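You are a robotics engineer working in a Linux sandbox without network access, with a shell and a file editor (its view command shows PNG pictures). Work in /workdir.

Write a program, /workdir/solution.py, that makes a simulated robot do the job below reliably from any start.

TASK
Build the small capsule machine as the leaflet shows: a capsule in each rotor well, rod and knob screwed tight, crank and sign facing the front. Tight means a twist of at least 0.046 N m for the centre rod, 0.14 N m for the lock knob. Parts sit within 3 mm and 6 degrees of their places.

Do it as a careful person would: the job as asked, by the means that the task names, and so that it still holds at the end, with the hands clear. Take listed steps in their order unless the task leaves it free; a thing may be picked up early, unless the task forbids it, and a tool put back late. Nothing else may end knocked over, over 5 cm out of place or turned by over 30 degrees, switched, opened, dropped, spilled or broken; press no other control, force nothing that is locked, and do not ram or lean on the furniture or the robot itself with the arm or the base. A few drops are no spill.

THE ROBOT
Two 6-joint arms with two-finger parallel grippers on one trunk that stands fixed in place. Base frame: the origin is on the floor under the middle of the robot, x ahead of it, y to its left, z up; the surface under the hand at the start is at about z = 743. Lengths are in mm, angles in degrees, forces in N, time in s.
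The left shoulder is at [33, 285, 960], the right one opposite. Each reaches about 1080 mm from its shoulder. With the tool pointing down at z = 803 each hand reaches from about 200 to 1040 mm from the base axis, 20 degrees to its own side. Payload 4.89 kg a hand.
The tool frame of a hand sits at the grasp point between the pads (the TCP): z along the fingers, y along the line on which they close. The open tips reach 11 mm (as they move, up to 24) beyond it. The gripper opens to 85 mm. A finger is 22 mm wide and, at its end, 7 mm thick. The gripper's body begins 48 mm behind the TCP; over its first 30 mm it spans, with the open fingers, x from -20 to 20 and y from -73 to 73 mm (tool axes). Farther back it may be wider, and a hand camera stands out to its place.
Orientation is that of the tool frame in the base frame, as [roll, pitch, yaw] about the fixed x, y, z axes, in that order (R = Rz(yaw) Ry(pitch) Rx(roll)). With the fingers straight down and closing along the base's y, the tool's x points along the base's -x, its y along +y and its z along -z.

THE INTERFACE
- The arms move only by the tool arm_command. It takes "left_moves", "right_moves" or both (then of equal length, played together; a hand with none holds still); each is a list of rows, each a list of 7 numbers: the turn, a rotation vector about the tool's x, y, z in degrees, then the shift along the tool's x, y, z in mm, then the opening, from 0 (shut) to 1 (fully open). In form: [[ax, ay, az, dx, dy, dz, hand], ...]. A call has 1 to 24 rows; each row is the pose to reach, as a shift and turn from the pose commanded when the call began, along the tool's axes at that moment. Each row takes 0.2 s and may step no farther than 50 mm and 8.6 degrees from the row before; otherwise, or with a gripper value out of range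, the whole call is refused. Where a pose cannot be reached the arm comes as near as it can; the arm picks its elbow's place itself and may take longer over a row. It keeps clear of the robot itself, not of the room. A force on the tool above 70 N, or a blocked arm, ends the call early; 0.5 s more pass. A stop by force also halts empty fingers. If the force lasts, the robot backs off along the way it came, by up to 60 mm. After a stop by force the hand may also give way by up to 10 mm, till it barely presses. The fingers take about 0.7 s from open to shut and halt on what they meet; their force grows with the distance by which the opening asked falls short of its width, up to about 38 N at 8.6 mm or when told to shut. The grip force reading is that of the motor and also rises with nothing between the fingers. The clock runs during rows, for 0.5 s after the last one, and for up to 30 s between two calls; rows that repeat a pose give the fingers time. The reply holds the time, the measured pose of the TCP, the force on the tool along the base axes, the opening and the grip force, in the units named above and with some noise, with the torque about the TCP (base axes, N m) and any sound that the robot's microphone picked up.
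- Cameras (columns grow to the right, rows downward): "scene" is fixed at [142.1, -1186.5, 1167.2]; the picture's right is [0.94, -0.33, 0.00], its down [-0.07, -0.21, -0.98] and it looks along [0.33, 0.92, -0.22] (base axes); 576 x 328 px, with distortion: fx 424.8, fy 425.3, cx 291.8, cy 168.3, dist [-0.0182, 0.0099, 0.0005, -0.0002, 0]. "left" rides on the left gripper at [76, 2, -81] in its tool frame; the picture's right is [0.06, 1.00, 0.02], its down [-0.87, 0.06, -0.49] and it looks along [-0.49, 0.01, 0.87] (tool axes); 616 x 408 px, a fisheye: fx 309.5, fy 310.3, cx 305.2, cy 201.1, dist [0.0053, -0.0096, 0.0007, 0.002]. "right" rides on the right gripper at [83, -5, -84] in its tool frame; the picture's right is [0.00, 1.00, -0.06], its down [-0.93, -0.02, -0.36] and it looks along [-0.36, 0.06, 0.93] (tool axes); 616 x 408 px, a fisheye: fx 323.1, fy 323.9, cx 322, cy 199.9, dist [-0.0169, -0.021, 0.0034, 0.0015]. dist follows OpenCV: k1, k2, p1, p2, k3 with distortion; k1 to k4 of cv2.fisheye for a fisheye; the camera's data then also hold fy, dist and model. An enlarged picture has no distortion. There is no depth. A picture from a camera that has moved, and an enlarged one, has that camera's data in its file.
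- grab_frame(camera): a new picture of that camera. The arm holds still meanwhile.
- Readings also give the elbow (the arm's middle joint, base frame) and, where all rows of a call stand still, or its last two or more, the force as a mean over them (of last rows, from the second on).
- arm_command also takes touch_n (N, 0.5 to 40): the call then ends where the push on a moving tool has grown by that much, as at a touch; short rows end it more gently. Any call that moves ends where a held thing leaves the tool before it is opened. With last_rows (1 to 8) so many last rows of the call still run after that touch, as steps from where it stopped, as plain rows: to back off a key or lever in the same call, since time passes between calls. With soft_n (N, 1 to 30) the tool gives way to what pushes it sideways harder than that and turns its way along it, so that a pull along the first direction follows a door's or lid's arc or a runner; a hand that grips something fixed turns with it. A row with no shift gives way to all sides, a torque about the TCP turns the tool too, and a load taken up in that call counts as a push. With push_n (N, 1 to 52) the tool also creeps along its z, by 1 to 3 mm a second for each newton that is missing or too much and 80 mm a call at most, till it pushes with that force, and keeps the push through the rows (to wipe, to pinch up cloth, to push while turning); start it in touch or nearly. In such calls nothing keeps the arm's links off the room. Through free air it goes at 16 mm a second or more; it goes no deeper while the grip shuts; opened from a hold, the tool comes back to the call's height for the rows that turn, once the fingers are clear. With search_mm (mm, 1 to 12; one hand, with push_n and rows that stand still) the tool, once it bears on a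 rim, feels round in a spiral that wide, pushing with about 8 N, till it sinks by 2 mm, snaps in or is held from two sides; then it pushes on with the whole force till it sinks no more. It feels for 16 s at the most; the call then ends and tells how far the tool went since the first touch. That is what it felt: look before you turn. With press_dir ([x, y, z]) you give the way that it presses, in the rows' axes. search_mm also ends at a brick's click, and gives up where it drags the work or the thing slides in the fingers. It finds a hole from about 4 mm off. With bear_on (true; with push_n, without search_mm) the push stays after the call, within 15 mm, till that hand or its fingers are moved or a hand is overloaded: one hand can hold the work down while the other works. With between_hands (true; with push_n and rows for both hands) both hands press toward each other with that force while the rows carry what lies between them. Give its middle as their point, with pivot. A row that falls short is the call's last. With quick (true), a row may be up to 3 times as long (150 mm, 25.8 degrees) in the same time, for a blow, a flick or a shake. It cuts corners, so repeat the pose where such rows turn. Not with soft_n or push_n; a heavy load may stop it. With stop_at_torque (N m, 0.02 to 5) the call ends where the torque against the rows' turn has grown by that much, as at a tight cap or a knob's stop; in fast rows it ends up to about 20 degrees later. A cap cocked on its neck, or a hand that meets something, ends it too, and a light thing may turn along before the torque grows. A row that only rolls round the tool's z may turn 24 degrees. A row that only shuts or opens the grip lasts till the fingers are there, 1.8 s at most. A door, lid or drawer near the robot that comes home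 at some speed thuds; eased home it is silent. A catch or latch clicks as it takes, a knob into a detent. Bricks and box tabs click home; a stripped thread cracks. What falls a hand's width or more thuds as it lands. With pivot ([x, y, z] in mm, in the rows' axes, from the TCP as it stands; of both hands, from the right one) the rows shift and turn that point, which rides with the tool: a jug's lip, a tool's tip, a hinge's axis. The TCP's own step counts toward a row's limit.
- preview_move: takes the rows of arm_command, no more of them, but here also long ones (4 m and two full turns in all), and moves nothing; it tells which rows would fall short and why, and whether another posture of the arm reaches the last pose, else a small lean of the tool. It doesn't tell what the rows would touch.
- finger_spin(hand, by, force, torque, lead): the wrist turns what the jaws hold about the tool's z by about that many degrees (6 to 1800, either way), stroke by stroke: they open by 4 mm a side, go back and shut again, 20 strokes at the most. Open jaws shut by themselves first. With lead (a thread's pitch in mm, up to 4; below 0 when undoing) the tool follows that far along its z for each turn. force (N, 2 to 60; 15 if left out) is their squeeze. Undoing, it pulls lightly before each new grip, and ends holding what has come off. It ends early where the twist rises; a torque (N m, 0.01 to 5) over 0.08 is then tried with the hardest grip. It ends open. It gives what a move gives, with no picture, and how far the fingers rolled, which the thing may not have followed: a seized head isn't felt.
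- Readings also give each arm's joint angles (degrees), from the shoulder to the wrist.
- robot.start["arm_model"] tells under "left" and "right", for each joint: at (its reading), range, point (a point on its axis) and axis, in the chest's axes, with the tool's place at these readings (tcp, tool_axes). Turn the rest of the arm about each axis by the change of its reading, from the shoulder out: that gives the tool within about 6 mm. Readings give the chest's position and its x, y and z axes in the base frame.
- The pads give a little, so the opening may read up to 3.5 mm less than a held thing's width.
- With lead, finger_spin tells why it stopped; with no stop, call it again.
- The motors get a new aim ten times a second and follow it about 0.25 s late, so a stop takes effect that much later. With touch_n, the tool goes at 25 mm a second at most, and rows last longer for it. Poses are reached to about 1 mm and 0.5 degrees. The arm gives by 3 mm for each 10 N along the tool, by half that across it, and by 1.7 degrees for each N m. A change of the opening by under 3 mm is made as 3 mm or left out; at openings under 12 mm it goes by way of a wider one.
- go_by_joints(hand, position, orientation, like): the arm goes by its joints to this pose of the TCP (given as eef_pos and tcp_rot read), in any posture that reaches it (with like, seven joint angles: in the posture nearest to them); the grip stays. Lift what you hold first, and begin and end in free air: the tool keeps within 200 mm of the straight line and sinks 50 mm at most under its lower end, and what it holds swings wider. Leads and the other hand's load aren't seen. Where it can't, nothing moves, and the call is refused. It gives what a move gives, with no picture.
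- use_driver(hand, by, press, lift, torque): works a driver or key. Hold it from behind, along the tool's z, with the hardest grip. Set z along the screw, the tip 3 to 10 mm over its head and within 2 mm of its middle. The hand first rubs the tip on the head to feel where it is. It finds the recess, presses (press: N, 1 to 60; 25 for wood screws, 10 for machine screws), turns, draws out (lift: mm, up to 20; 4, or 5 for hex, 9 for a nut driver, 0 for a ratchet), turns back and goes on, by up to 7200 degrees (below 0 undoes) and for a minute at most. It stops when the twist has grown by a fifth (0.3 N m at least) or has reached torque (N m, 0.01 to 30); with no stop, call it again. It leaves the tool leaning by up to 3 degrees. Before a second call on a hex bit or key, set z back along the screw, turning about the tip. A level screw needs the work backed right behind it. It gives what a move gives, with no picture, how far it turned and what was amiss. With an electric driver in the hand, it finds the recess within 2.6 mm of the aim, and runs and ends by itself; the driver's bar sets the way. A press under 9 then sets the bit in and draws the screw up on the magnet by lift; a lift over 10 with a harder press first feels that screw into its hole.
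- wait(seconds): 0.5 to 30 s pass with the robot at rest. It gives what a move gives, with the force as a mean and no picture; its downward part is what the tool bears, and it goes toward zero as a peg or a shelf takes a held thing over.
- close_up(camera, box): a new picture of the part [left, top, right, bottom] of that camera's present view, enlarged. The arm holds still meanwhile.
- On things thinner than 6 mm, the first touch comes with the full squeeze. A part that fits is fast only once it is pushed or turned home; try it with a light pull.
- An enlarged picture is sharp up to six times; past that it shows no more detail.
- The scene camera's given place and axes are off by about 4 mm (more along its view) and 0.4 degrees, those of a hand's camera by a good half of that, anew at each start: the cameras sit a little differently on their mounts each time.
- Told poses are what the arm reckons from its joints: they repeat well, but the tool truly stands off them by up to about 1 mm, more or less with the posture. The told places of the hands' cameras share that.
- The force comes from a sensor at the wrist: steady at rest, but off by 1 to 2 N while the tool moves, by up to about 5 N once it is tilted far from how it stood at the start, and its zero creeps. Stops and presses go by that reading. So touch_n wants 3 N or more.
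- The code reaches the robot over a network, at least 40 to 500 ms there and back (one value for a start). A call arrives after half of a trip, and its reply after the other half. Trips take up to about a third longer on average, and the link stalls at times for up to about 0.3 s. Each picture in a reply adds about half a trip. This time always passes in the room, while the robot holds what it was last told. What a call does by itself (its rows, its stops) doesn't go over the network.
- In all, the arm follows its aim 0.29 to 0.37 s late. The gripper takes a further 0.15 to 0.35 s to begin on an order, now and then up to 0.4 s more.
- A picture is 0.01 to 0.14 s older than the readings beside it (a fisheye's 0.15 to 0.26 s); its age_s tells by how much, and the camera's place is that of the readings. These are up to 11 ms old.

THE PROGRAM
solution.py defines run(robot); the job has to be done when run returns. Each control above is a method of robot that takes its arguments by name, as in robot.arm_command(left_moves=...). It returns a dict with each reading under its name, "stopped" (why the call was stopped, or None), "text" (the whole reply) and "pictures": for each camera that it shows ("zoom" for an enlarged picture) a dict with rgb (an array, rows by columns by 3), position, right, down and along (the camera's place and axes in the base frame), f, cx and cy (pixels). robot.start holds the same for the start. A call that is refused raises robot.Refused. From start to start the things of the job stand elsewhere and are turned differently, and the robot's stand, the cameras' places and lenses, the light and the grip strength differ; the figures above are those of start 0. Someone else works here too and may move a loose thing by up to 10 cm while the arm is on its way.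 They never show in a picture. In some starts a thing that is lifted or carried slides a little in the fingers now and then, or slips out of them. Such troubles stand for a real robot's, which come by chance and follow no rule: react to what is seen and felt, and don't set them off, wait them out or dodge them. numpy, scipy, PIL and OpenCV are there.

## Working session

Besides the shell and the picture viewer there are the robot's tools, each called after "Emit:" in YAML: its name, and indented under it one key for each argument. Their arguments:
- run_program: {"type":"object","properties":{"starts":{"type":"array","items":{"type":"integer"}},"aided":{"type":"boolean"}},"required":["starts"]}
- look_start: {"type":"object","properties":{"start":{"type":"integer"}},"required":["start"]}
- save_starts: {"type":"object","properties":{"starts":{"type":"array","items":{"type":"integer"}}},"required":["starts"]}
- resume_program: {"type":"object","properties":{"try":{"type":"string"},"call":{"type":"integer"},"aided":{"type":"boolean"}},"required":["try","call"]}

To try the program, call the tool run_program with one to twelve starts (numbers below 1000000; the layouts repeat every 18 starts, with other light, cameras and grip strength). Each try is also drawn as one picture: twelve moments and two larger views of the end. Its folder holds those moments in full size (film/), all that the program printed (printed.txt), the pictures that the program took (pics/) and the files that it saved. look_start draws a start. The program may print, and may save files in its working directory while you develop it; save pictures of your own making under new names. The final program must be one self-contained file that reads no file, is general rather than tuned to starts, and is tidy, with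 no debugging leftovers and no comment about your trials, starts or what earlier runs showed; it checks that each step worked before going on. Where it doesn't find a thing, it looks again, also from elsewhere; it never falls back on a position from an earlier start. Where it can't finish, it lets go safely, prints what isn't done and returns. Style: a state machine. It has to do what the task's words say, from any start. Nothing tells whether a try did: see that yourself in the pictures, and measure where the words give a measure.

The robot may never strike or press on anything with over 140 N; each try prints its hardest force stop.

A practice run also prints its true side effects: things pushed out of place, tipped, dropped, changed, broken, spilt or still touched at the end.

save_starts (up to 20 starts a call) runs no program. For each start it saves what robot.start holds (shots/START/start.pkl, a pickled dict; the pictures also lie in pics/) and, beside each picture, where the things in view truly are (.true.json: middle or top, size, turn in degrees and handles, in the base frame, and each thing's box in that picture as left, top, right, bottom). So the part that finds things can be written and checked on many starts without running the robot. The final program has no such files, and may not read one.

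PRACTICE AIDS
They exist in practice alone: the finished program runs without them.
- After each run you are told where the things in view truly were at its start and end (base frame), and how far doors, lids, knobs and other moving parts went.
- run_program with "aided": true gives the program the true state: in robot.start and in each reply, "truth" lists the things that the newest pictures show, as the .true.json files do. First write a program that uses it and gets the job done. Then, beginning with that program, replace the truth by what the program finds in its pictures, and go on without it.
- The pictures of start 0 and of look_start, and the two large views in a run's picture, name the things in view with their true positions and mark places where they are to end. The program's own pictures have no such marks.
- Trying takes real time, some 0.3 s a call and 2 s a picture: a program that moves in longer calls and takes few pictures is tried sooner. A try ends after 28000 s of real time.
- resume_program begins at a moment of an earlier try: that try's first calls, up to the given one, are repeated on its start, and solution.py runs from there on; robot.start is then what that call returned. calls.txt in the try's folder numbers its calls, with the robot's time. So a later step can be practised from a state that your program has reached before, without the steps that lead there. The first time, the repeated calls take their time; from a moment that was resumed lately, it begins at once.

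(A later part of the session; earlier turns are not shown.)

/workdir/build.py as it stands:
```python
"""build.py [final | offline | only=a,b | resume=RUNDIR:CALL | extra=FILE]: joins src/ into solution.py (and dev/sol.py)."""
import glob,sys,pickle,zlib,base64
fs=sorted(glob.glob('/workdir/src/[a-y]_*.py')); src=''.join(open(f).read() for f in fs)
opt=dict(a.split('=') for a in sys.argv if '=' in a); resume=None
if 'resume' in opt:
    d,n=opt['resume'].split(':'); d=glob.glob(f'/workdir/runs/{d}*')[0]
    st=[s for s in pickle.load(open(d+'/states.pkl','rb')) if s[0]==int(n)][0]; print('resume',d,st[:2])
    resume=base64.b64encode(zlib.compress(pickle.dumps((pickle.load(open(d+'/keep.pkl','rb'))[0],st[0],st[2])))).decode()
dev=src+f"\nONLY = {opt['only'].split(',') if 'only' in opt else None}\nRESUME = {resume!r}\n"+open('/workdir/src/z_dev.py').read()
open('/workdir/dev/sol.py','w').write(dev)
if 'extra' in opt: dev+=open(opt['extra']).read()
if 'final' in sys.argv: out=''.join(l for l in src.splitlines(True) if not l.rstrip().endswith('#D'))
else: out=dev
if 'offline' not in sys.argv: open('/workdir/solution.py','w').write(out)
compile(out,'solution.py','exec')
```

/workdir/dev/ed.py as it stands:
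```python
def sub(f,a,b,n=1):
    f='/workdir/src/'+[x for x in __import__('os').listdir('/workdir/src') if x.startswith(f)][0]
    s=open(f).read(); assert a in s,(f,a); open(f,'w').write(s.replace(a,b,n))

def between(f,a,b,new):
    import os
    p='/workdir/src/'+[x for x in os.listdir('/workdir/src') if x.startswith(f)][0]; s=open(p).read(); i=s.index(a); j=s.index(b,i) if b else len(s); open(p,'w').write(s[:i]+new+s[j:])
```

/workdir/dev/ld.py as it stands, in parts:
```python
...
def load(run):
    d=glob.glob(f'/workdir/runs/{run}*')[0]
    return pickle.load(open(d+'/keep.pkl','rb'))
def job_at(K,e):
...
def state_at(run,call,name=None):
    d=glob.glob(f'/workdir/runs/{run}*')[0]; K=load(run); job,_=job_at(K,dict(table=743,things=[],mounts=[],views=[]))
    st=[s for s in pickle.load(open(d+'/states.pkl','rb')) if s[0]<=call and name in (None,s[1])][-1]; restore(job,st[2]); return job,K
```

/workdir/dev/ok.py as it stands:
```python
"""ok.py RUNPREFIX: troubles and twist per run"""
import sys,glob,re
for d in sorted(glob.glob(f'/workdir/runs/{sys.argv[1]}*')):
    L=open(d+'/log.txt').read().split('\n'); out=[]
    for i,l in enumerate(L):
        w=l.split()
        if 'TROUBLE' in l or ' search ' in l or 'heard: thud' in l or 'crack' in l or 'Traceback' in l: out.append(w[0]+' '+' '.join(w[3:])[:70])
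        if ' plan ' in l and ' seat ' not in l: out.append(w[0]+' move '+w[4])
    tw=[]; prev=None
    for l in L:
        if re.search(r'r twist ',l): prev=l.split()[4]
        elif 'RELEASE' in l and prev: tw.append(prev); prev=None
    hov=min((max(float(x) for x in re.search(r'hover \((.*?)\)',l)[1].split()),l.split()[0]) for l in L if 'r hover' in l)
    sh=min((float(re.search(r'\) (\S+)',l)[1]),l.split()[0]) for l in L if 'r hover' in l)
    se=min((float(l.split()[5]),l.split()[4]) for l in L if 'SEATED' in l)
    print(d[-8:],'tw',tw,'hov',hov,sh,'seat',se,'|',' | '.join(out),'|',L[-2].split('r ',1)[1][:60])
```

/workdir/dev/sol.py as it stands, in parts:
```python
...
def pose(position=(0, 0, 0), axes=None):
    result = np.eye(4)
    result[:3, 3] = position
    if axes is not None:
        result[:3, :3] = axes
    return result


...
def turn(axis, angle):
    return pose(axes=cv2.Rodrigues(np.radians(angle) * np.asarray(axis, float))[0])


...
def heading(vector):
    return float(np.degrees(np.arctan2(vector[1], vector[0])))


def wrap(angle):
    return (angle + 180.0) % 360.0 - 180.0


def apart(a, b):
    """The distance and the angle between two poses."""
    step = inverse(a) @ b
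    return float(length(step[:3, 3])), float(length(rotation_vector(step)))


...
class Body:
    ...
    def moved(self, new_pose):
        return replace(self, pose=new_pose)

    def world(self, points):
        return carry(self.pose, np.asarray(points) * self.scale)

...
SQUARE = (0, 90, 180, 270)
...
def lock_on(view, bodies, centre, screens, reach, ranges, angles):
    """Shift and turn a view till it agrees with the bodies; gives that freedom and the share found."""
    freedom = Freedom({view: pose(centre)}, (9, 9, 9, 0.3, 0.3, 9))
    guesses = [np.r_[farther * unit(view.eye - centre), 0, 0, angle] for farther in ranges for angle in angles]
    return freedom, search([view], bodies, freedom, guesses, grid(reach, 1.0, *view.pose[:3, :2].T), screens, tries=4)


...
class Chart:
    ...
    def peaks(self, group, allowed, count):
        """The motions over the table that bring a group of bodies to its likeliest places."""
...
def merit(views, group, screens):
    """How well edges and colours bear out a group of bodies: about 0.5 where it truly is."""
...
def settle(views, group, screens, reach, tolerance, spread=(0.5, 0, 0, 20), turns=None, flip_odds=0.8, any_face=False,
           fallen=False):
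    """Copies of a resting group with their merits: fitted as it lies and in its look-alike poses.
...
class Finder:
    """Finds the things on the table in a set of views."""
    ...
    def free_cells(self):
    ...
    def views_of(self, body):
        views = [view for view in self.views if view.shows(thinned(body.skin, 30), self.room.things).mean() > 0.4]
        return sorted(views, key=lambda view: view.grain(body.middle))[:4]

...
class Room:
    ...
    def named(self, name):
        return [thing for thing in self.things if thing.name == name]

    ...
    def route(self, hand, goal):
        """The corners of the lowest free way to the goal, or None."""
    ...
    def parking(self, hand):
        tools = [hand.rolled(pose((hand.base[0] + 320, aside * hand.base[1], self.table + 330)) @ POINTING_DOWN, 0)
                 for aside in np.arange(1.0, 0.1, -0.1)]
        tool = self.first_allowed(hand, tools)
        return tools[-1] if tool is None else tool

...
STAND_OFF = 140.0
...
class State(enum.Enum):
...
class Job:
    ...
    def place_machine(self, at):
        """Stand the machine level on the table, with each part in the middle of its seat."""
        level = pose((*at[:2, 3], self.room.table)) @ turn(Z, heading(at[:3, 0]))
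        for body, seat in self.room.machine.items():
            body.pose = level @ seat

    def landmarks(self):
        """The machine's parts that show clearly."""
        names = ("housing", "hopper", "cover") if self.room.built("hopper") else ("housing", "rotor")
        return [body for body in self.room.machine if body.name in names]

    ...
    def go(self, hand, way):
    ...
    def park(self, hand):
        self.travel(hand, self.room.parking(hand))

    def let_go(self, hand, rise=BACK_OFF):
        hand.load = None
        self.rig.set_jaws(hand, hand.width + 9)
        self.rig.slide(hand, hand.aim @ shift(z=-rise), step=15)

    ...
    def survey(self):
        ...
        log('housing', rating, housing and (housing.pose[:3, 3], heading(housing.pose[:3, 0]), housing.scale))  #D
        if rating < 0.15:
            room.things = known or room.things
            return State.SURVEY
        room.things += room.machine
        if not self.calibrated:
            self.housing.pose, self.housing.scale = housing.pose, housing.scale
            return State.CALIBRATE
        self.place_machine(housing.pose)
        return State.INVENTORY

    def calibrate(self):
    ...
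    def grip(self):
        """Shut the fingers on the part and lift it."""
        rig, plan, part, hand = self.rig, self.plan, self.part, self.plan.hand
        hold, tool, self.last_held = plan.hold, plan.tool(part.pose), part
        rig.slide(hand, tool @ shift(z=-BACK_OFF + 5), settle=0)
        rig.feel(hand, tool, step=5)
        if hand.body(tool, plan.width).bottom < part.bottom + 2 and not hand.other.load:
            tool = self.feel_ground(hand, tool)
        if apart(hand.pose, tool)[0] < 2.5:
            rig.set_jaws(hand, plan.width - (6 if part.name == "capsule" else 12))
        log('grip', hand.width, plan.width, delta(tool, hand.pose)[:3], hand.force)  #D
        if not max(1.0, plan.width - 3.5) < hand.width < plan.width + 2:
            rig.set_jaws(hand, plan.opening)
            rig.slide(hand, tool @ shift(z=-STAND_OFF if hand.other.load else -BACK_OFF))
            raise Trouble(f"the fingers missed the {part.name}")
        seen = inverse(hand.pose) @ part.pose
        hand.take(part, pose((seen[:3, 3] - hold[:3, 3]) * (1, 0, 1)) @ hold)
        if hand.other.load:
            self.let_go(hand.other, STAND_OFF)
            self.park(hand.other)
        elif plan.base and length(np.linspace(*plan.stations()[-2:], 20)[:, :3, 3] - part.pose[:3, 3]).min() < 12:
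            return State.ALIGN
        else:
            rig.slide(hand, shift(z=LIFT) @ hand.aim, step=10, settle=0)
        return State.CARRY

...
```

```bash
cd /workdir && cat src/d_vision.py
```

```text
# ---------------------------------------------------------------- pictures

def camera_pose(picture):
    axes = np.array([picture["right"], picture["down"], picture["along"]], float).T
    return pose(picture["position"], Rotation.from_matrix(axes).as_matrix())


class Lens:
    def __init__(self, picture):
        self.f = np.array([picture["f"], picture.get("fy", picture["f"])])
        self.centre = np.array([picture["cx"], picture["cy"]])
        self.size = np.array(picture["rgb"].shape[1::-1])
        self.fisheye = picture["dist"] if picture.get("model") == "fisheye" else None

    def pixels(self, local):
        if self.fisheye is None:
            return self.centre + self.f * local[..., :2] / np.maximum(local[..., 2:], 1.0)
        off = np.maximum(np.hypot(local[..., 0], local[..., 1]), 1e-9)
        angle = np.arctan2(off, local[..., 2])
        bent = angle * np.polyval([*self.fisheye[::-1], 1.0], angle ** 2)
        return self.centre + self.f * local[..., :2] * (bent / off)[..., None]


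EDGE_BINS = 12


def slope_products(image):
    du, dv = (cv2.Scharr(image, cv2.CV_32F, *order, scale=1 / 32) for order in ((1, 0), (0, 1)))
    return [cv2.transform(product, np.ones((1, 3))) for product in (du * du, dv * dv, du * dv)]


class View:
    """A picture from a hand's camera, with the grippers as they stood."""

    def __init__(self, picture, hand, hands):
        self.rgb, self.lens, self.hand = picture["rgb"], Lens(picture), hand
        self.pose = camera_pose(picture) @ hand.mount_error
        fingers = Shape(hand.body().shape.solids[0], *hand.body().shape.solids[5:])
        self.screens = [Body(fingers, hand.pose)] + [h.body() for h in hands if h is not hand]
        self.edge_maps = {}

    @property
    def eye(self):
        return self.pose[:3, 3]

    def pixels(self, points):
        return self.lens.pixels(carry(inverse(self.pose), points))

    def grain(self, point):
        """Millimetres to a pixel at a point."""
        return length(point - self.eye) / self.lens.f[0]

    def shows(self, points, screens=()):
        pixels = self.pixels(points)
        shown = ((pixels > 3) & (pixels < self.lens.size - 4)).all(-1)
        if self.lens.fisheye is not None:
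            shown &= length(pixels - self.lens.centre) < 0.48 * self.lens.size[0]
        rays = unit(points - self.eye)
        for screen in dict.fromkeys((*self.screens, *screens)):
            if (length(np.cross(rays[shown], screen.middle - self.eye)) < screen.radius).any():
                shown[shown] = ~screen.hides(points[shown], self.eye)
        return shown

    def edges(self, body, screens=()):
        """The body's edge points that show, with their tangents, in the body's frame."""
        rows = body.shape.edges(body.local(self.eye))
        return rows[self.shows(body.world(rows[:, :3]), [s for s in screens if s is not body])]

    def normals(self, points, tangents):
        along = self.pixels(points + 0.1 * tangents) - self.pixels(points)
        return unit(np.c_[-along[:, 1], along[:, 0]])

    def clear(self):
        """One at the pixels that lie in the lens's circle and show no gripper, zero elsewhere."""
        mask = np.zeros(self.rgb.shape[:2], np.float32)
        cv2.circle(mask, tuple(map(int, self.lens.centre)), int(0.49 * self.lens.size[0]), 1, -1)
        for screen in self.screens:
            for solid in screen.shape.solids:
                cv2.fillConvexPoly(mask, cv2.convexHull(np.int32(self.pixels(screen.world(solid.skin(20))))), 0)
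        return cv2.erode(mask, np.ones((9, 9)), borderValue=0)

    @property
    def tones(self):
        """The picture on a scale on which an edge is about as strong in shade as in light."""
        return 100 * np.log(self.rgb.astype(np.float32) + 25)

    def smooth(self):
        return cv2.GaussianBlur(self.tones, (0, 0), 0.9)

    def tint(self):
        """Red and blue against green at each pixel, with the colour cast taken out."""
        tint = self.smooth[..., [0, 2]] - self.smooth[..., [1]]
        bright, white = tint[::3, ::3][self.rgb[::3, ::3].min(-1) > 90], np.zeros(2)
        for _ in range(4):
            near = length(bright - white) < 11
            white = bright[near].mean(0) if near.sum() > 50 else white
        return (tint - white).astype(np.float32)

    def noise(self):
        blurred = cv2.blur(self.smooth, (1, 5))
        return max(0.3, float(np.median(length(blurred[:, 1:] - blurred[:, :-1]))))

    def nearest_edges(self, pixels, normals, reach):
        """Across each point, the offset in pixels to the likeliest edge, and how clear that edge is."""
        offsets = np.arange(-reach - 1, reach + 1.01, 0.5)
        profile = 0
        for aside in range(-2, 3):
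            at = (pixels + aside * normals[:, ::-1] * (1, -1))[:, None] + offsets[:, None] * normals[:, None]
            profile = profile + cv2.remap(self.smooth, at.astype(np.float32), None, cv2.INTER_LINEAR,
                                          borderMode=cv2.BORDER_REPLICATE) / 5
        slope = length(profile[:, 2:] - profile[:, :-2]) / self.noise
        before, here, after, offsets = slope[:, :-2], slope[:, 1:-1], slope[:, 2:], offsets[2:-2]
        merit = ((here >= before) & (here > after)) * here / (here + 10) * np.exp(-(offsets / reach) ** 2)
        best = np.arange(len(pixels)), merit.argmax(1)
        between = 0.5 * (before[best] - after[best]) / np.minimum(before[best] - 2 * here[best] + after[best], -1e-6)
        clarity = np.clip((here[best] - 2) / 3, 0, 1) * (merit[best] > 0)
        return offsets[best[1]] + 0.5 * np.clip(between, -0.5, 0.5), clarity

    def edge_map(self, shrink, spread):
        """For each direction, how well each pixel of the shrunken picture suits an edge across it, in percent."""
        if (shrink, spread) not in self.edge_maps:
            small = cv2.resize(self.tones, None, fx=1 / shrink, fy=1 / shrink, interpolation=cv2.INTER_AREA)
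            uu, vv, uv = slope_products(cv2.GaussianBlur(small, (0, 0), 0.6))
            direction, power = 0.5 * np.arctan2(2 * uv, uu - vv), uu + vv
            strength = power / (power + max(6.0, 5 * np.median(power)))
            maps = [strength * np.cos(direction - np.float32(np.pi * i / EDGE_BINS)) ** 12 for i in range(EDGE_BINS)]
            if spread:
                patch = cv2.getStructuringElement(cv2.MORPH_ELLIPSE, (2 * spread + 1,) * 2)
                maps = [cv2.dilate(m, patch) for m in maps]
            maps = np.array([cv2.GaussianBlur(m, (0, 0), 0.7 + 0.3 * spread) for m in maps])
            self.edge_maps[shrink, spread] = np.rint(100 * (maps - 0.6 * maps.mean(0))).astype(np.int8)
        return self.edge_maps[shrink, spread]


def lookup(image, pixels, *layer):
    rows, columns = image.shape[-2:]
    u, v = np.moveaxis(np.rint(pixels).astype(int), -1, 0)
    return image[(*layer, np.clip(v, 0, rows - 1), np.clip(u, 0, columns - 1))]


def thinned(rows, count):
    return rows[np.linspace(0, len(rows) - 1, min(count, len(rows))).astype(int)]


def edge_support(views, body, offsets, tolerance, screens=()):
    """How well the pictures bear out the body's edges at each of the offsets, within a tolerance in mm."""
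    total, weight = np.zeros(len(offsets)), 0.2
    for view in views:
        rows = view.edges(body, screens)
        if len(rows) < 12:
            continue
        slack = tolerance / view.grain(body.middle)
        shrink = int(np.clip(slack / 1.5, 1, 4))
        share, rows = min(1.0, len(rows) / (2 * body.radius)), thinned(rows, 90)
        points = body.world(rows[:, :3])
        normals = view.normals(points, rows[:, 3:] @ body.pose[:3, :3].T)
        bins = np.rint(np.arctan2(normals[:, 1], normals[:, 0]) / np.pi * EDGE_BINS).astype(int) % EDGE_BINS
        pixels = (view.pixels(points + offsets[:, None]) + 0.5) / shrink - 0.5
        total += share * lookup(view.edge_map(shrink, int(np.clip(slack / shrink - 0.5, 0, 3))), pixels, bins).mean(1)
        weight += share
    return total / weight / 100


def grid(reach, step, first=X, second=Y):
    ticks = np.arange(-round(reach / step), round(reach / step) + 1) * step
    return np.array([a * first + b * second for a in ticks for b in ticks if np.hypot(a, b) <= reach + 0.1])


def about(point, rotation):
    return pose(point) @ rotation @ pose(-point)


# ---------------------------------------------------------------- fitting shapes to pictures

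class Freedom:
    """A small unknown motion that some bodies and views share.

    The spread is that of three shifts, three turns and the scale; each member has a frame in which they count.
    """

    def __init__(self, frames, spread):
        self.frames, self.spread, self.value = frames, spread, np.zeros(7)

    def stiffness(self):
        return np.maximum(np.r_[self.spread, np.zeros(7 - len(self.spread))], 1e-4) ** -2.0

    def move_to(self, value):
        step = twist(value) @ inverse(twist(self.value))
        for member, frame in self.frames.items():
            member.pose = frame @ step @ inverse(frame) @ member.pose
            if isinstance(member, Body) and len(self.spread) == 7:
                member.scale *= 1 + value[6] - self.value[6]
        self.value = value


def free(body, spread, riders=()):
    return Freedom(dict.fromkeys((body, *riders), pose(body.middle)), spread)


FINE = (2.5, 1.6, 1.0, 0.6, 0.5)


def fit(views, bodies, freedoms, screens=(), reaches=FINE):
    """Use the freedoms to lay the bodies' edges on those in the pictures; gives the share of edges found."""
    prior = np.concatenate([f.stiffness() for f in freedoms])

    def measure(view, body, rows, reach):
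        points = body.world(rows[:, :3])
        pixels, normals = view.pixels(points), view.normals(points, rows[:, 3:] @ body.pose[:3, :3].T)
        grain = view.grain(body.middle)
        window = max(2.0, reach / grain)
        offsets, clarity = view.nearest_edges(pixels, normals, window)
        gain = np.stack([((view.pixels(points + 0.01 * axis) - pixels) * normals).sum(1) / 0.01
                         for axis in (X, Y, Z)], 1)
        jacobian = np.zeros((len(points), len(freedoms), 7))
        for (i, freedom), (member, sign) in itertools.product(enumerate(freedoms), ((body, 1), (view, -1))):
            if member in freedom.frames:
                axes, lever = freedom.frames[member][:3, :3], points - freedom.frames[member][:3, 3]
                growth = (gain * (points - body.pose[:3, 3])).sum(1) * (len(freedom.spread) == 7)
                jacobian[:, i] += sign * np.c_[gain @ axes, np.radians(np.cross(lever, gain) @ axes), growth]
        error = np.hypot(0.7, 0.25 / grain)
        return np.c_[offsets / error, clarity, np.full(len(points), 0.3 * window / error),
                     jacobian.reshape(len(points), -1) / error]

    for round_, reach in enumerate(reaches):
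        if round_ in (0, 2):
            shown = [(view, body, view.edges(body, (*bodies, *screens))) for view in views for body in bodies]
        table = [measure(view, body, rows, reach) for view, body, rows in shown if len(rows)]
        if not table:
            return 0.0
        table = np.vstack(table)
        (offsets, clarity, softness), jacobian = table[:, :3].T, table[:, 3:]
        values = np.concatenate([f.value for f in freedoms])
        change = np.zeros(len(values))
        for _ in range(8):
            weights = clarity / (1 + ((offsets - jacobian @ change) / softness) ** 2) ** 2
            change = np.linalg.solve(jacobian.T @ (jacobian * weights[:, None]) + np.diag(prior),
                                     jacobian.T @ (weights * offsets) - prior * values)
        for freedom, value in zip(freedoms, (values + change).reshape(-1, 7)):
            freedom.move_to(value)
    found = (clarity > 0.3) & (np.abs(offsets - jacobian @ change) < 1.7 * softness)
    return found.sum() / max(20, len(found))


def search(views, bodies, freedom, guesses, offsets, screens=(), tolerance=1.2, tries=3, may_stay=False):
    """Fit from the most promising guesses for a freedom, each at its best offset; gives the share found."""
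    sign, trials, results = 1 if bodies[0] in freedom.frames else -1, [], []
    axes = next(iter(freedom.frames.values()))[:3, :3]
    for guess in guesses:
        freedom.move_to(np.r_[guess, np.zeros(7 - len(guess))])
        support = sum(body.radius * edge_support(views, body, offsets, tolerance, screens) for body in bodies)
        trials.append((support.max(), freedom.value + np.r_[sign * offsets[support.argmax()] @ axes, 0, 0, 0, 0]))
    starts = [value for _, value in sorted(trials, key=lambda trial: -trial[0])[:tries]]
    for value in [np.zeros(7)] * may_stay + starts:
        freedom.move_to(value)
        found = fit(views, bodies, [freedom], screens, np.geomspace(1.5 * tolerance, 0.5, 5))
        results.append((found * (1 if value.any() else 1.1), freedom.value))
    share, value = max(results, key=lambda result: result[0])
    freedom.move_to(value)
    return share


def turns_about(axis, angles):
    return [np.r_[0, 0, 0, angle * axis] for angle in angles]


def lock_on(view, bodies, centre, screens, reach, ranges, angles):
    """Shift and turn a view till it agrees with the bodies; gives that freedom and the share found."""
    freedom = Freedom({view: pose(centre)}, (9, 9, 9, 0.3, 0.3, 9))
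    guesses = [np.r_[farther * unit(view.eye - centre), 0, 0, angle] for farther in ranges for angle in angles]
    return freedom, search([view], bodies, freedom, guesses, grid(reach, 1.0, *view.pose[:3, :2].T), screens, tries=4)
```

```bash
cd /workdir && python3 build.py >/dev/null; cd dev && export OMP_NUM_THREADS=1 && cat > t36.py <<'E'
from ld import *
import sys,os
for d in sys.argv[1:]:
    K=load(d); n=0
    for e in K[1:]:
        if e['tag']!='survey' or not any(t[0]=='housing' for t in e['things']): continue
        n+=1
        if n>2: break
        job,_=state_at(d,e['call']-1,'SURVEY'); borders=job.room.borders
        job,views=job_at(K,e); room=job.room; room.borders=borders; lm=job.landmarks(); room.things=room.named('leaflet'); f=Finder(views,room)
        out=[]
        for motion in f.chart.peaks(lm,f.free_cells(),1):
            g=[b.moved(motion@b.pose) for b in lm]
            r=settle(f.views_of(g[0]),g,room.things,5.0,2.0)
            out+=sorted((abs(round(wrap(heading(b.pose[:3,0])-heading(job.housing.pose[:3,0])))),round(float(m),2)) for m,b in r)
        print(d,e['call'],len(lm),round(heading(job.housing.pose[:3,0])),out,flush=True)
E
(python3 t36.py 034_start112 $(ls ../runs | grep -E '^02[3-5]') > /tmp/a.txt 2>&1 &  python3 t36.py $(ls ../runs | grep -E '^02[6-8]') > /tmp/b.txt 2>&1; wait); cat /tmp/a.txt /tmp/b.txt
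```

```text
034_start112 167 1 -41 [(0, 0.52), (90, 0.24), (90, 0.55), (180, 0.35)]
034_start112 213 2 49 [(0, 0.49), (90, 0.47), (90, 0.68), (180, 0.34)]
023_start127 61 1 131 [(5, 0.56), (86, 0.28), (95, 0.43), (176, 0.26)]
023_start128 119 1 179 [(0, 0.57), (90, 0.26), (90, 0.48), (180, 0.4)]
023_start128 377 3 159 [(42, 0.23), (48, 0.21), (132, 0.52), (138, 0.23)]
023_start129 74 1 60 [(0, 0.55), (90, 0.25), (90, 0.28), (180, 0.23)]
023_start129 90 1 60 [(0, 0.6), (90, 0.25), (90, 0.29), (180, 0.26)]
023_start131 73 1 172 [(0, 0.57), (90, 0.32), (90, 0.49), (180, 0.34)]
024_start108 65 1 -172 [(0, 0.59), (90, 0.3), (90, 0.44), (180, 0.25)]
024_start108 104 1 -172 [(0, 0.62), (90, 0.3), (90, 0.43), (180, 0.33)]
024_start109 63 1 130 [(0, 0.55), (90, 0.34), (90, 0.48), (180, 0.22)]
024_start109 101 1 131 [(0, 0.57), (90, 0.26), (90, 0.26), (180, 0.26)]
024_start111 64 1 120 [(0, 0.32), (90, 0.24), (90, 0.25), (180, 0.23)]
024_start111 85 1 120 [(0, 0.3), (90, 0.24), (90, 0.24), (180, 0.23)]
024_start112 63 1 -41 [(0, 0.58), (90, 0.27), (90, 0.41), (180, 0.44)]
024_start112 102 1 -41 [(0, 0.55), (90, 0.33), (90, 0.37), (180, 0.43)]
024_start114 65 1 122 [(0, 0.53), (90, 0.23), (90, 0.3), (180, 0.24)]
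024_start114 104 1 122 [(0, 0.53), (90, 0.27), (90, 0.31), (180, 0.27)]
024_start115 52 1 -7 [(4, 0.56), (86, 0.26), (94, 0.31), (176, 0.26)]
024_start115 97 1 -10 [(0, 0.6), (90, 0.34), (90, 0.34), (180, 0.28)]
024_start117 65 1 -165 [(0, 0.53), (90, 0.22), (90, 0.51), (180, 0.33)]
024_start117 105 1 -165 [(0, 0.55), (90, 0.28), (90, 0.37), (180, 0.26)]
024_start120 64 1 -93 [(0, 0.58), (90, 0.3), (90, 0.34), (180, 0.42)]
024_start120 103 1 -94 [(0, 0.57), (90, 0.25), (90, 0.44), (180, 0.4)]
027_start109 62 1 130 [(0, 0.57), (90, 0.34), (90, 0.48), (180, 0.23)]
027_start109 109 1 130 [(0, 0.57), (90, 0.26), (90, 0.26), (180, 0.25)]
027_start111 61 1 120 [(0, 0.34), (90, 0.24), (90, 0.26), (180, 0.23)]
027_start111 107 1 120 [(0, 0.29), (90, 0.22), (90, 0.24), (180, 0.22)]
027_start113 61 1 -67 [(0, 0.54), (90, 0.31), (90, 0.42), (180, 0.47)]
027_start113 83 1 -68 [(0, 0.55), (90, 0.3), (90, 0.33), (180, 0.39)]
027_start116 61 1 6 [(0, 0.56), (90, 0.24), (90, 0.29), (180, 0.23)]
027_start116 107 1 6 [(0, 0.6), (90, 0.26), (90, 0.27), (180, 0.23)]
027_start117 61 1 -165 [(0, 0.54), (90, 0.22), (90, 0.42), (180, 0.31)]
027_start117 109 1 -165 [(0, 0.59), (90, 0.28), (90, 0.41), (180, 0.26)]
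027_start120 62 1 -93 [(0, 0.56), (90, 0.28), (90, 0.32), (180, 0.42)]
027_start120 109 1 -94 [(0, 0.58), (90, 0.25), (90, 0.43), (180, 0.39)]
028_start110 61 1 149 [(29, 0.53), (61, 0.23), (119, 0.34), (151, 0.35)]
028_start110 140 1 -180 [(0, 0.56), (90, 0.41), (90, 0.48), (180, 0.29)]
028_start112 117 1 -41 [(0, 0.56), (90, 0.27), (90, 0.44), (180, 0.4)]
028_start112 181 2 -41 [(0, 0.66), (90, 0.35), (90, 0.53), (180, 0.47)]
028_start114 96 1 2 [(0, 0.6), (90, 0.26), (90, 0.26), (180, 0.27)]
028_start114 129 1 2 [(0, 0.56), (90, 0.28), (90, 0.33), (180, 0.25)]
028_start118 117 1 39 [(0, 0.49), (90, 0.2), (90, 0.31), (180, 0.23)]
028_start118 149 1 39 [(0, 0.55), (90, 0.23), (90, 0.33), (180, 0.22)]
028_start121 94 1 65 [(0, 0.6), (90, 0.27), (90, 0.28), (180, 0.36)]
028_start121 169 2 65 [(0, 0.69), (90, 0.33), (90, 0.34), (180, 0.46)]
028_start123 110 1 -115 [(0, 0.57), (90, 0.27), (90, 0.34), (180, 0.29)]
028_start123 132 1 -115 [(0, 0.55), (90, 0.29), (90, 0.3), (180, 0.35)]
```

```bash
cd /workdir/dev && export OMP_NUM_THREADS=1 && python3 - <<'E'
from ed import *
sub('g_','''        self.place_machine(housing.pose)
        return State.INVENTORY
''','''        unturned = min((housing.pose @ turn(Z, angle) for angle in SQUARE),
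                       key=lambda turned: apart(turned, self.housing.pose)[1])
        self.place_machine(unturned)
        if merit(finder.views_of(housing), self.landmarks(), room.named("leaflet")) < 0.72 * rating:
            self.place_machine(housing.pose)
        return State.INVENTORY
''')
E
cd .. && python3 build.py >/dev/null; cd dev; cat > t37.py <<'E'
from ld import *
import sys,os
for d in sys.argv[1:]:
    K=load(d)
    for e in K[1:]:
        if e['tag']!='calib': continue
        job,views=job_at(K,e); housing=job.housing; target=housing.world((0,0,70))
        locks={view: lock_on(view, [housing], target, (), 12, range(-20, 21, 4), (0,)) for view in views}
        views = [view for view, (_, share) in locks.items() if share > 0.55]
        m=[merit(views,[housing.moved(housing.pose@turn(Z,a))],()) for a in SQUARE]; s=sorted(m)
        print(d[-3:],len(views),np.argmax(m),round(s[-1],2),round(s[-2]/s[-1],2),end=' | ',flush=True); break
E
(python3 t37.py $(ls ../runs | grep -E '^0(19|20|21)') > /tmp/a.txt 2>&1 &  python3 t37.py $(ls ../runs | grep -E '^02[2348]') > /tmp/b.txt 2>&1; wait); cat /tmp/a.txt /tmp/b.txt
```

```text
114 8 0 0.64 0.64 | 115 8 0 0.79 0.48 | 116 8 0 0.71 0.53 | 117 8 0 0.77 0.45 | 118 8 0 0.63 0.56 | 119 8 0 0.76 0.63 | 120 8 0 0.76 0.69 | 121 8 0 0.75 0.6 | 122 8 0 0.77 0.49 | 123 8 0 0.74 0.49 | 124 8 0 0.79 0.46 | 125 8 0 0.7 0.54 | 126 8 0 0.75 0.47 | 127 8 0 0.7 0.58 | 128 8 0 0.76 0.64 | 129 8 0 0.72 0.52 | 130 8 0 0.78 0.45 | 131 8 0 0.75 0.55 | 108 8 0 0.66 0.65 | 109 8 0 0.47 0.72 | 111 8 0 0.72 0.52 | 112 8 0 0.79 0.49 | 114 8 0 0.65 0.61 | 115 2 0 0.69 0.52 | 117 8 0 0.77 0.46 | 120 8 0 0.75 0.68 | 110 8 0 0.75 0.55 | 112 8 0 0.79 0.48 | 114 8 0 0.65 0.62 | 118 8 0 0.63 0.56 | 121 8 0 0.74 0.6 | 123 8 0 0.75 0.48 | 
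```

```bash
cd /workdir/dev && python3 - <<'E'
from ed import *
sub('g_','''            self.let_go(hand.other, STAND_OFF)
            self.park(hand.other)
''','''            self.let_go(hand.other, STAND_OFF)
            if way := self.room.route(hand.other, self.room.parking(hand.other)):
                self.go(hand.other, way)
''')
E
cd .. && python3 build.py && rm -rf /tmp/src_v035 && cp -r src /tmp/src_v035
```

```text
(no output)
```

Emit:
run_program:
  starts: [132,133,134,135,136,137]

```text
start 132: the program ran to its end; ended at 1128 s after 374 calls; force stops 0; side effects: none; picture: runs/035_start132/film.png
truly, at the start (base frame, mm): machine housing middle [554.0, -41.0, 790.0], turned 122.0 degrees; prize scoop middle [699.0, 66.0, 748.0], turned 108.0 degrees; coin plate middle [605.0, -167.0, 746.0], turned 159.0 degrees; capsule rotor middle [812.0, -201.0, 751.0], turned -10.0 degrees; mini capsule middle [550.0, 385.0, 758.0], turned 70.0 degrees; mini capsule middle [563.0, 353.0, 758.0], turned -77.0 degrees; mini capsule middle [577.0, 320.0, 758.0], turned 72.0 degrees; mini capsule middle [591.0, 287.0, 758.0], turned -38.0 degrees; rotor guard middle [374.0, 329.0, 746.0], turned 2.0 degrees; capsule hopper middle [397.0, 4.0, 777.0], turned -125.0 degrees; hopper cover middle [492.0, 171.0, 747.0], turned 74.0 degrees; header sign middle [426.0, -280.0, 764.0], turned 109.0 degrees; centre rod middle [604.0, 254.0, 784.0], turned -48.0 degrees; lock knob middle [416.0, -104.0, 747.0], turned -32.0 degrees; leaflet middle [835.0, 350.0, 862.0], turned -88.0 degrees; capsule holder middle [575.0, 325.0, 744.0], turned -67.0 degrees
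truly, at the end (base frame, mm): machine housing middle [571.0, -25.0, 790.0], turned 80.0 degrees; prize scoop middle [606.0, -32.0, 753.0], turned 79.0 degrees; coin plate middle [631.0, -36.0, 795.0], turned 80.0 degrees; capsule rotor middle [567.0, -25.0, 830.0], turned -10.0 degrees; mini capsule middle [596.0, -30.0, 829.0], turned 28.0 degrees; mini capsule middle [562.0, -52.0, 829.0], turned -124.0 degrees; mini capsule middle [539.0, -20.0, 829.0], turned 68.0 degrees; mini capsule middle [572.0, 4.0, 829.0], turned -131.0 degrees; rotor guard middle [567.0, -25.0, 853.0], turned 30.0 degrees; capsule hopper middle [567.0, -25.0, 856.0], turned -100.0 degrees; hopper cover middle [567.0, -25.0, 900.0], turned 80.0 degrees; header sign middle [528.0, -17.0, 922.0], turned 80.0 degrees; centre rod middle [567.0, -25.0, 877.0], turned 23.0 degrees; lock knob middle [567.0, -25.0, 920.0], turned -11.0 degrees; slotted holder middle [413.0, -243.0, 744.0], turned -71.0 degrees; capsule holder middle [574.0, 324.0, 744.0], turned -67.0 degrees
CARRY: the guard slipped out of the fingers
The machine is built.

start 133: the program ran to its end; ended at 1025 s after 355 calls; force stops 0; side effects: none; picture: runs/035_start133/film.png
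truly, at the start (base frame, mm): machine housing middle [579.0, -63.0, 790.0], turned -10.0 degrees; prize scoop middle [506.0, 289.0, 749.0], turned 109.0 degrees; coin plate middle [422.0, -366.0, 747.0], turned 98.0 degrees; capsule rotor middle [476.0, 64.0, 752.0], turned -134.0 degrees; mini capsule middle [686.0, 196.0, 759.0], turned -67.0 degrees; mini capsule middle [691.0, 161.0, 759.0], turned -9.0 degrees; mini capsule middle [695.0, 126.0, 759.0], turned 134.0 degrees; mini capsule middle [700.0, 91.0, 759.0], turned -124.0 degrees; rotor guard middle [408.0, -100.0, 747.0], turned 26.0 degrees; capsule hopper middle [743.0, -164.0, 777.0], turned -90.0 degrees; hopper cover middle [623.0, -438.0, 748.0], turned -45.0 degrees; header sign middle [476.0, -266.0, 765.0], turned 97.0 degrees; centre rod middle [704.0, 56.0, 785.0], turned -13.0 degrees; lock knob middle [632.0, 244.0, 748.0], turned -105.0 degrees; capsule holder middle [695.0, 131.0, 745.0], turned -83.0 degrees; slotted holder middle [471.0, -227.0, 745.0], turned -83.0 degrees
truly, at the end (base frame, mm): machine housing middle [582.0, -58.0, 790.0], turned -20.0 degrees; prize scoop middle [570.0, -91.0, 754.0], turned 160.0 degrees; coin plate middle [561.0, -115.0, 795.0], turned -20.0 degrees; capsule rotor middle [584.0, -55.0, 831.0], turned -110.0 degrees; mini capsule middle [610.0, -65.0, 830.0], turned -47.0 degrees; mini capsule middle [556.0, -45.0, 830.0], turned -13.0 degrees; mini capsule middle [574.0, -82.0, 830.0], turned 79.0 degrees; mini capsule middle [593.0, -27.0, 830.0], turned 164.0 degrees; rotor guard middle [584.0, -55.0, 854.0], turned 17.0 degrees; capsule hopper middle [584.0, -55.0, 856.0], turned -110.0 degrees; hopper cover middle [584.0, -54.0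, 900.0], turned -20.0 degrees; header sign middle [597.0, -18.0, 922.0], turned -20.0 degrees; centre rod middle [584.0, -55.0, 877.0], turned -5.0 degrees; lock knob middle [584.0, -55.0, 920.0], turned 8.0 degrees; slotted holder middle [472.0, -227.0, 745.0], turned -83.0 degrees
GRIP: the fingers missed the capsule
The machine is built.

start 134: the program ran to its end; ended at 1135 s after 334 calls; force stops 0; side effects: none; picture: runs/035_start134/film.png
truly, at the start (base frame, mm): machine housing middle [453.0, -87.0, 795.0], turned 6.0 degrees; prize scoop middle [514.0, -312.0, 751.0], turned 168.0 degrees; coin plate middle [558.0, -233.0, 748.0], turned 47.0 degrees; capsule rotor middle [459.0, 41.0, 754.0], turned 37.0 degrees; mini capsule middle [602.0, 147.0, 761.0], turned -64.0 degrees; mini capsule middle [621.0, 115.0, 761.0], turned 123.0 degrees; mini capsule middle [639.0, 82.0, 761.0], turned -107.0 degrees; mini capsule middle [657.0, 49.0, 761.0], turned -34.0 degrees; rotor guard middle [466.0, 177.0, 749.0], turned 150.0 degrees; capsule hopper middle [674.0, -92.0, 781.0], turned 94.0 degrees; hopper cover middle [635.0, -468.0, 750.0], turned 20.0 degrees; header sign middle [422.0, -506.0, 768.0], turned 66.0 degrees; centre rod middle [675.0, 17.0, 789.0], turned -136.0 degrees; lock knob middle [496.0, 335.0, 749.0], turned 164.0 degrees; leaflet middle [862.0, 165.0, 867.0], turned -94.0 degrees; capsule holder middle [636.0, 87.0, 747.0], turned -61.0 degrees
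truly, at the end (base frame, mm): machine housing middle [454.0, -86.0, 795.0], turned -7.0 degrees; prize scoop middle [450.0, -123.0, 756.0], turned 173.0 degrees; coin plate middle [447.0, -150.0, 800.0], turned -7.0 degrees; capsule rotor middle [455.0, -82.0, 837.0], turned -7.0 degrees; mini capsule middle [451.0, -112.0, 836.0], turned -139.0 degrees; mini capsule middle [486.0, -86.0, 836.0], turned 126.0 degrees; mini capsule middle [424.0, -79.0, 836.0], turned -104.0 degrees; mini capsule middle [458.0, -52.0, 836.0], turned -98.0 degrees; rotor guard middle [455.0, -82.0, 862.0], turned 133.0 degrees; capsule hopper middle [455.0, -82.0, 864.0], turned 83.0 degrees; hopper cover middle [455.0, -82.0, 911.0], turned -6.0 degrees; header sign middle [459.0, -42.0, 934.0], turned -6.0 degrees; lock knob middle [455.0, -82.0, 932.0], turned 3.0 degrees; slotted holder middle [439.0, -468.0, 747.0], turned -114.0 degrees
The machine is built.

start 135: the program ran to its end; ended at 1199 s after 408 calls; force stops 0; side effects: none; picture: runs/035_start135/film.png
truly, at the start (base frame, mm): machine housing middle [709.0, -110.0, 788.0], turned -165.0 degrees; prize scoop middle [882.0, 34.0, 746.0], turned -107.0 degrees; coin plate middle [558.0, -191.0, 743.0], turned 131.0 degrees; capsule rotor middle [645.0, 95.0, 749.0], turned -42.0 degrees; mini capsule middle [803.0, 214.0, 755.0], turned -71.0 degrees; mini capsule middle [799.0, 178.0, 755.0], turned -179.0 degrees; mini capsule middle [795.0, 143.0, 755.0], turned -81.0 degrees; mini capsule middle [791.0, 107.0, 755.0], turned -136.0 degrees; rotor guard middle [648.0, -271.0, 744.0], turned -17.0 degrees; capsule hopper middle [885.0, -162.0, 775.0], turned 89.0 degrees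; hopper cover middle [827.0, -488.0, 745.0], turned 48.0 degrees; header sign middle [587.0, -438.0, 762.0], turned 79.0 degrees; centre rod middle [786.0, 72.0, 783.0], turned -94.0 degrees; lock knob middle [713.0, 283.0, 744.0], turned -53.0 degrees; slotted holder middle [595.0, -399.0, 742.0], turned -101.0 degrees; capsule holder middle [796.0, 148.0, 742.0], turned -97.0 degrees
truly, at the end (base frame, mm): machine housing middle [708.0, -116.0, 788.0], turned -179.0 degrees; prize scoop middle [707.0, -79.0, 750.0], turned -179.0 degrees; coin plate middle [707.0, -54.0, 793.0], turned -179.0 degrees; capsule rotor middle [708.0, -119.0, 829.0], turned -89.0 degrees; mini capsule middle [678.0, -120.0, 828.0], turned -118.0 degrees; mini capsule middle [707.0, -90.0, 828.0], turned 163.0 degrees; mini capsule middle [737.0, -119.0, 828.0], turned -99.0 degrees; mini capsule middle [707.0, -148.0, 828.0], turned -150.0 degrees; rotor guard middle [708.0, -120.0, 852.0], turned -19.0 degrees; capsule hopper middle [708.0, -120.0, 855.0], turned 91.0 degrees; hopper cover middle [707.0, -120.0, 899.0], turned -179.0 degrees; header sign middle [708.0, -159.0, 922.0], turned -179.0 degrees; lock knob middle [708.0, -119.0, 919.0], turned 10.0 degrees; slotted holder middle [594.0, -399.0, 742.0], turned -101.0 degrees
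APPROACH: the scoop is not where it was
CARRY: the scoop slipped out of the fingers
CARRY: the sign slipped out of the fingers
The machine is built.

start 136: the program ran to its end; ended at 1068 s after 330 calls; force stops 0; side effects: none; picture: runs/035_start136/film.png
truly, at the start (base frame, mm): machine housing middle [775.0, 54.0, 803.0], turned 98.0 degrees; prize scoop middle [629.0, 158.0, 760.0], turned 86.0 degrees; coin plate middle [504.0, -106.0, 758.0], turned 81.0 degrees; capsule rotor middle [770.0, -336.0, 763.0], turned -108.0 degrees; mini capsule middle [865.0, 452.0, 762.0], turned -53.0 degrees; mini capsule middle [770.0, 350.0, 770.0], turned 63.0 degrees; mini capsule middle [785.0, 317.0, 770.0], turned -62.0 degrees; mini capsule middle [800.0, 284.0, 770.0], turned -91.0 degrees; rotor guard middle [677.0, 416.0, 759.0], turned -6.0 degrees; capsule hopper middle [561.0, -6.0, 789.0], turned 1.0 degrees; hopper cover middle [645.0, 294.0, 760.0], turned -169.0 degrees; header sign middle [652.0, -241.0, 777.0], turned 67.0 degrees; centre rod middle [815.0, 251.0, 798.0], turned 53.0 degrees; lock knob middle [760.0, 482.0, 759.0], turned -115.0 degrees; slotted holder middle [668.0, -204.0, 757.0], turned -113.0 degrees; capsule holder middle [782.0, 322.0, 757.0], turned -65.0 degrees
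truly, at the end (base frame, mm): machine housing middle [759.0, 20.0, 803.0], turned 37.0 degrees; prize scoop middle [781.0, -9.0, 765.0], turned -143.0 degrees; coin plate middle [796.0, -30.0, 808.0], turned 37.0 degrees; capsule rotor middle [757.0, 23.0, 844.0], turned -53.0 degrees; mini capsule middle [734.0, 5.0, 843.0], turned -43.0 degrees; mini capsule middle [781.0, 40.0, 843.0], turned 86.0 degrees; mini capsule middle [775.0, -1.0, 843.0], turned -85.0 degrees; mini capsule middle [739.0, 46.0, 843.0], turned 178.0 degrees; rotor guard middle [757.0, 23.0, 868.0], turned -44.0 degrees; capsule hopper middle [757.0, 23.0, 870.0], turned 37.0 degrees; hopper cover middle [757.0, 23.0, 915.0], turned 37.0 degrees; header sign middle [733.0, 55.0, 938.0], turned 37.0 degrees; centre rod middle [757.0, 23.0, 892.0], turned -82.0 degrees; lock knob middle [757.0, 23.0, 936.0], turned 30.0 degrees
The machine is built.

start 137: the program ran to its end; ended at 1485 s after 441 calls; force stops 0; side effects: none; picture: runs/035_start137/film.png
truly, at the start (base frame, mm): machine housing middle [820.0, -207.0, 800.0], turned -6.0 degrees; prize scoop middle [640.0, -181.0, 758.0], turned 143.0 degrees; coin plate middle [485.0, -182.0, 756.0], turned 104.0 degrees; capsule rotor middle [590.0, 101.0, 761.0], turned -93.0 degrees; mini capsule middle [759.0, 278.0, 760.0], turned -3.0 degrees; mini capsule middle [728.0, 30.0, 768.0], turned -85.0 degrees; mini capsule middle [722.0, -5.0, 768.0], turned 153.0 degrees; mini capsule middle [717.0, -40.0, 768.0], turned 92.0 degrees; rotor guard middle [484.0, -64.0, 756.0], turned -162.0 degrees; capsule hopper middle [678.0, -333.0, 787.0], turned 43.0 degrees; hopper cover middle [726.0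, -549.0, 757.0], turned 132.0 degrees; header sign middle [498.0, -419.0, 774.0], turned 83.0 degrees; centre rod middle [712.0, -75.0, 795.0], turned -64.0 degrees; lock knob middle [627.0, 263.0, 757.0], turned -125.0 degrees; slotted holder middle [503.0, -380.0, 755.0], turned -97.0 degrees; capsule holder middle [723.0, 1.0, 755.0], turned -99.0 degrees
truly, at the end (base frame, mm): machine housing middle [601.0, -38.0, 800.0], turned -14.0 degrees; prize scoop middle [593.0, -74.0, 763.0], turned 166.0 degrees; coin plate middle [587.0, -98.0, 805.0], turned -14.0 degrees; capsule rotor middle [602.0, -35.0, 841.0], turned -104.0 degrees; mini capsule middle [596.0, -62.0, 840.0], turned -92.0 degrees; mini capsule middle [631.0, -41.0, 840.0], turned -105.0 degrees; mini capsule middle [610.0, -7.0, 840.0], turned 174.0 degrees; mini capsule middle [574.0, -28.0, 840.0], turned 87.0 degrees; rotor guard middle [602.0, -34.0, 864.0], turned -167.0 degrees; capsule hopper middle [602.0, -35.0, 867.0], turned 76.0 degrees; hopper cover middle [602.0, -35.0, 911.0], turned -14.0 degrees; header sign middle [611.0, 4.0, 934.0], turned -14.0 degrees; centre rod middle [602.0, -35.0, 888.0], turned -29.0 degrees; lock knob middle [602.0, -35.0, 931.0], turned 135.0 degrees; slotted holder middle [503.0, -380.0, 755.0], turned -97.0 degrees
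GRIP: the fingers missed the guard
CARRY: the cover slipped out of the fingers
The machine is built.
```

```bash
cd /workdir && diff -rq src /tmp/src_v035; python3 dev/ok.py 035; ls runs | tail -7
```

```text
start132 tw ['0.270', '0.330'] hov (0.397, '113') (0.697, '270') seat (0.686, 'plate') | 36 move housing | 223 > arm_command (heard: thud stopped in row 11 (left hand): the held thi | 223 TROUBLE the guard slipped out of the fingers | 364 search -0.214 [0.41 0.52 -0.21 -0.84 -0.01 -0.20] [-0.20 -1.30 1.50] | end; left to do: () cpu 139.6
start133 tw ['0.150', '0.290'] hov (0.429, '105') (0.705, '332') seat (0.622, 'plate') | 175 TROUBLE the fingers missed the capsule | end; left to do: () cpu 141.8
start134 tw ['0.160', '0.340'] hov (0.426, '101') (0.652, '101') seat (0.755, 'knob') | 265 search 0.005 [-0.56 0.50 0.00 -0.11 -0.62 -0.78] [4.40 -3.20 7.10] | end; left to do: () cpu 112.4
start135 tw ['0.240', '0.310'] hov (0.058, '60') (0.333, '60') seat (0.63, 'knob') | 60 TROUBLE the scoop is not where it was | 76 move scoop | 86 > arm_command (heard: thud stopped in row 24 (left hand): the held thi | 86 TROUBLE the scoop slipped out of the fingers | 360 TROUBLE the sign slipped out of the fingers | end; left to do: () cpu 226.6
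start136 tw ['0.290', '0.340'] hov (0.369, '236') (0.671, '273') seat (0.652, 'knob') | 36 move housing | end; left to do: () cpu 109.7
start137 tw ['0.330', '0.290'] hov (0.408, '112') (0.63, '112') seat (0.634, 'rod') | 36 move housing | 221 TROUBLE the fingers missed the guard | 291 > arm_command (heard: thud stopped in row 6 (right hand): the held thi | 291 TROUBLE the cover slipped out of the fingers | end; left to do: () cpu 229.1
034_start112
035_start132
035_start133
035_start134
035_start135
035_start136
035_start137
```

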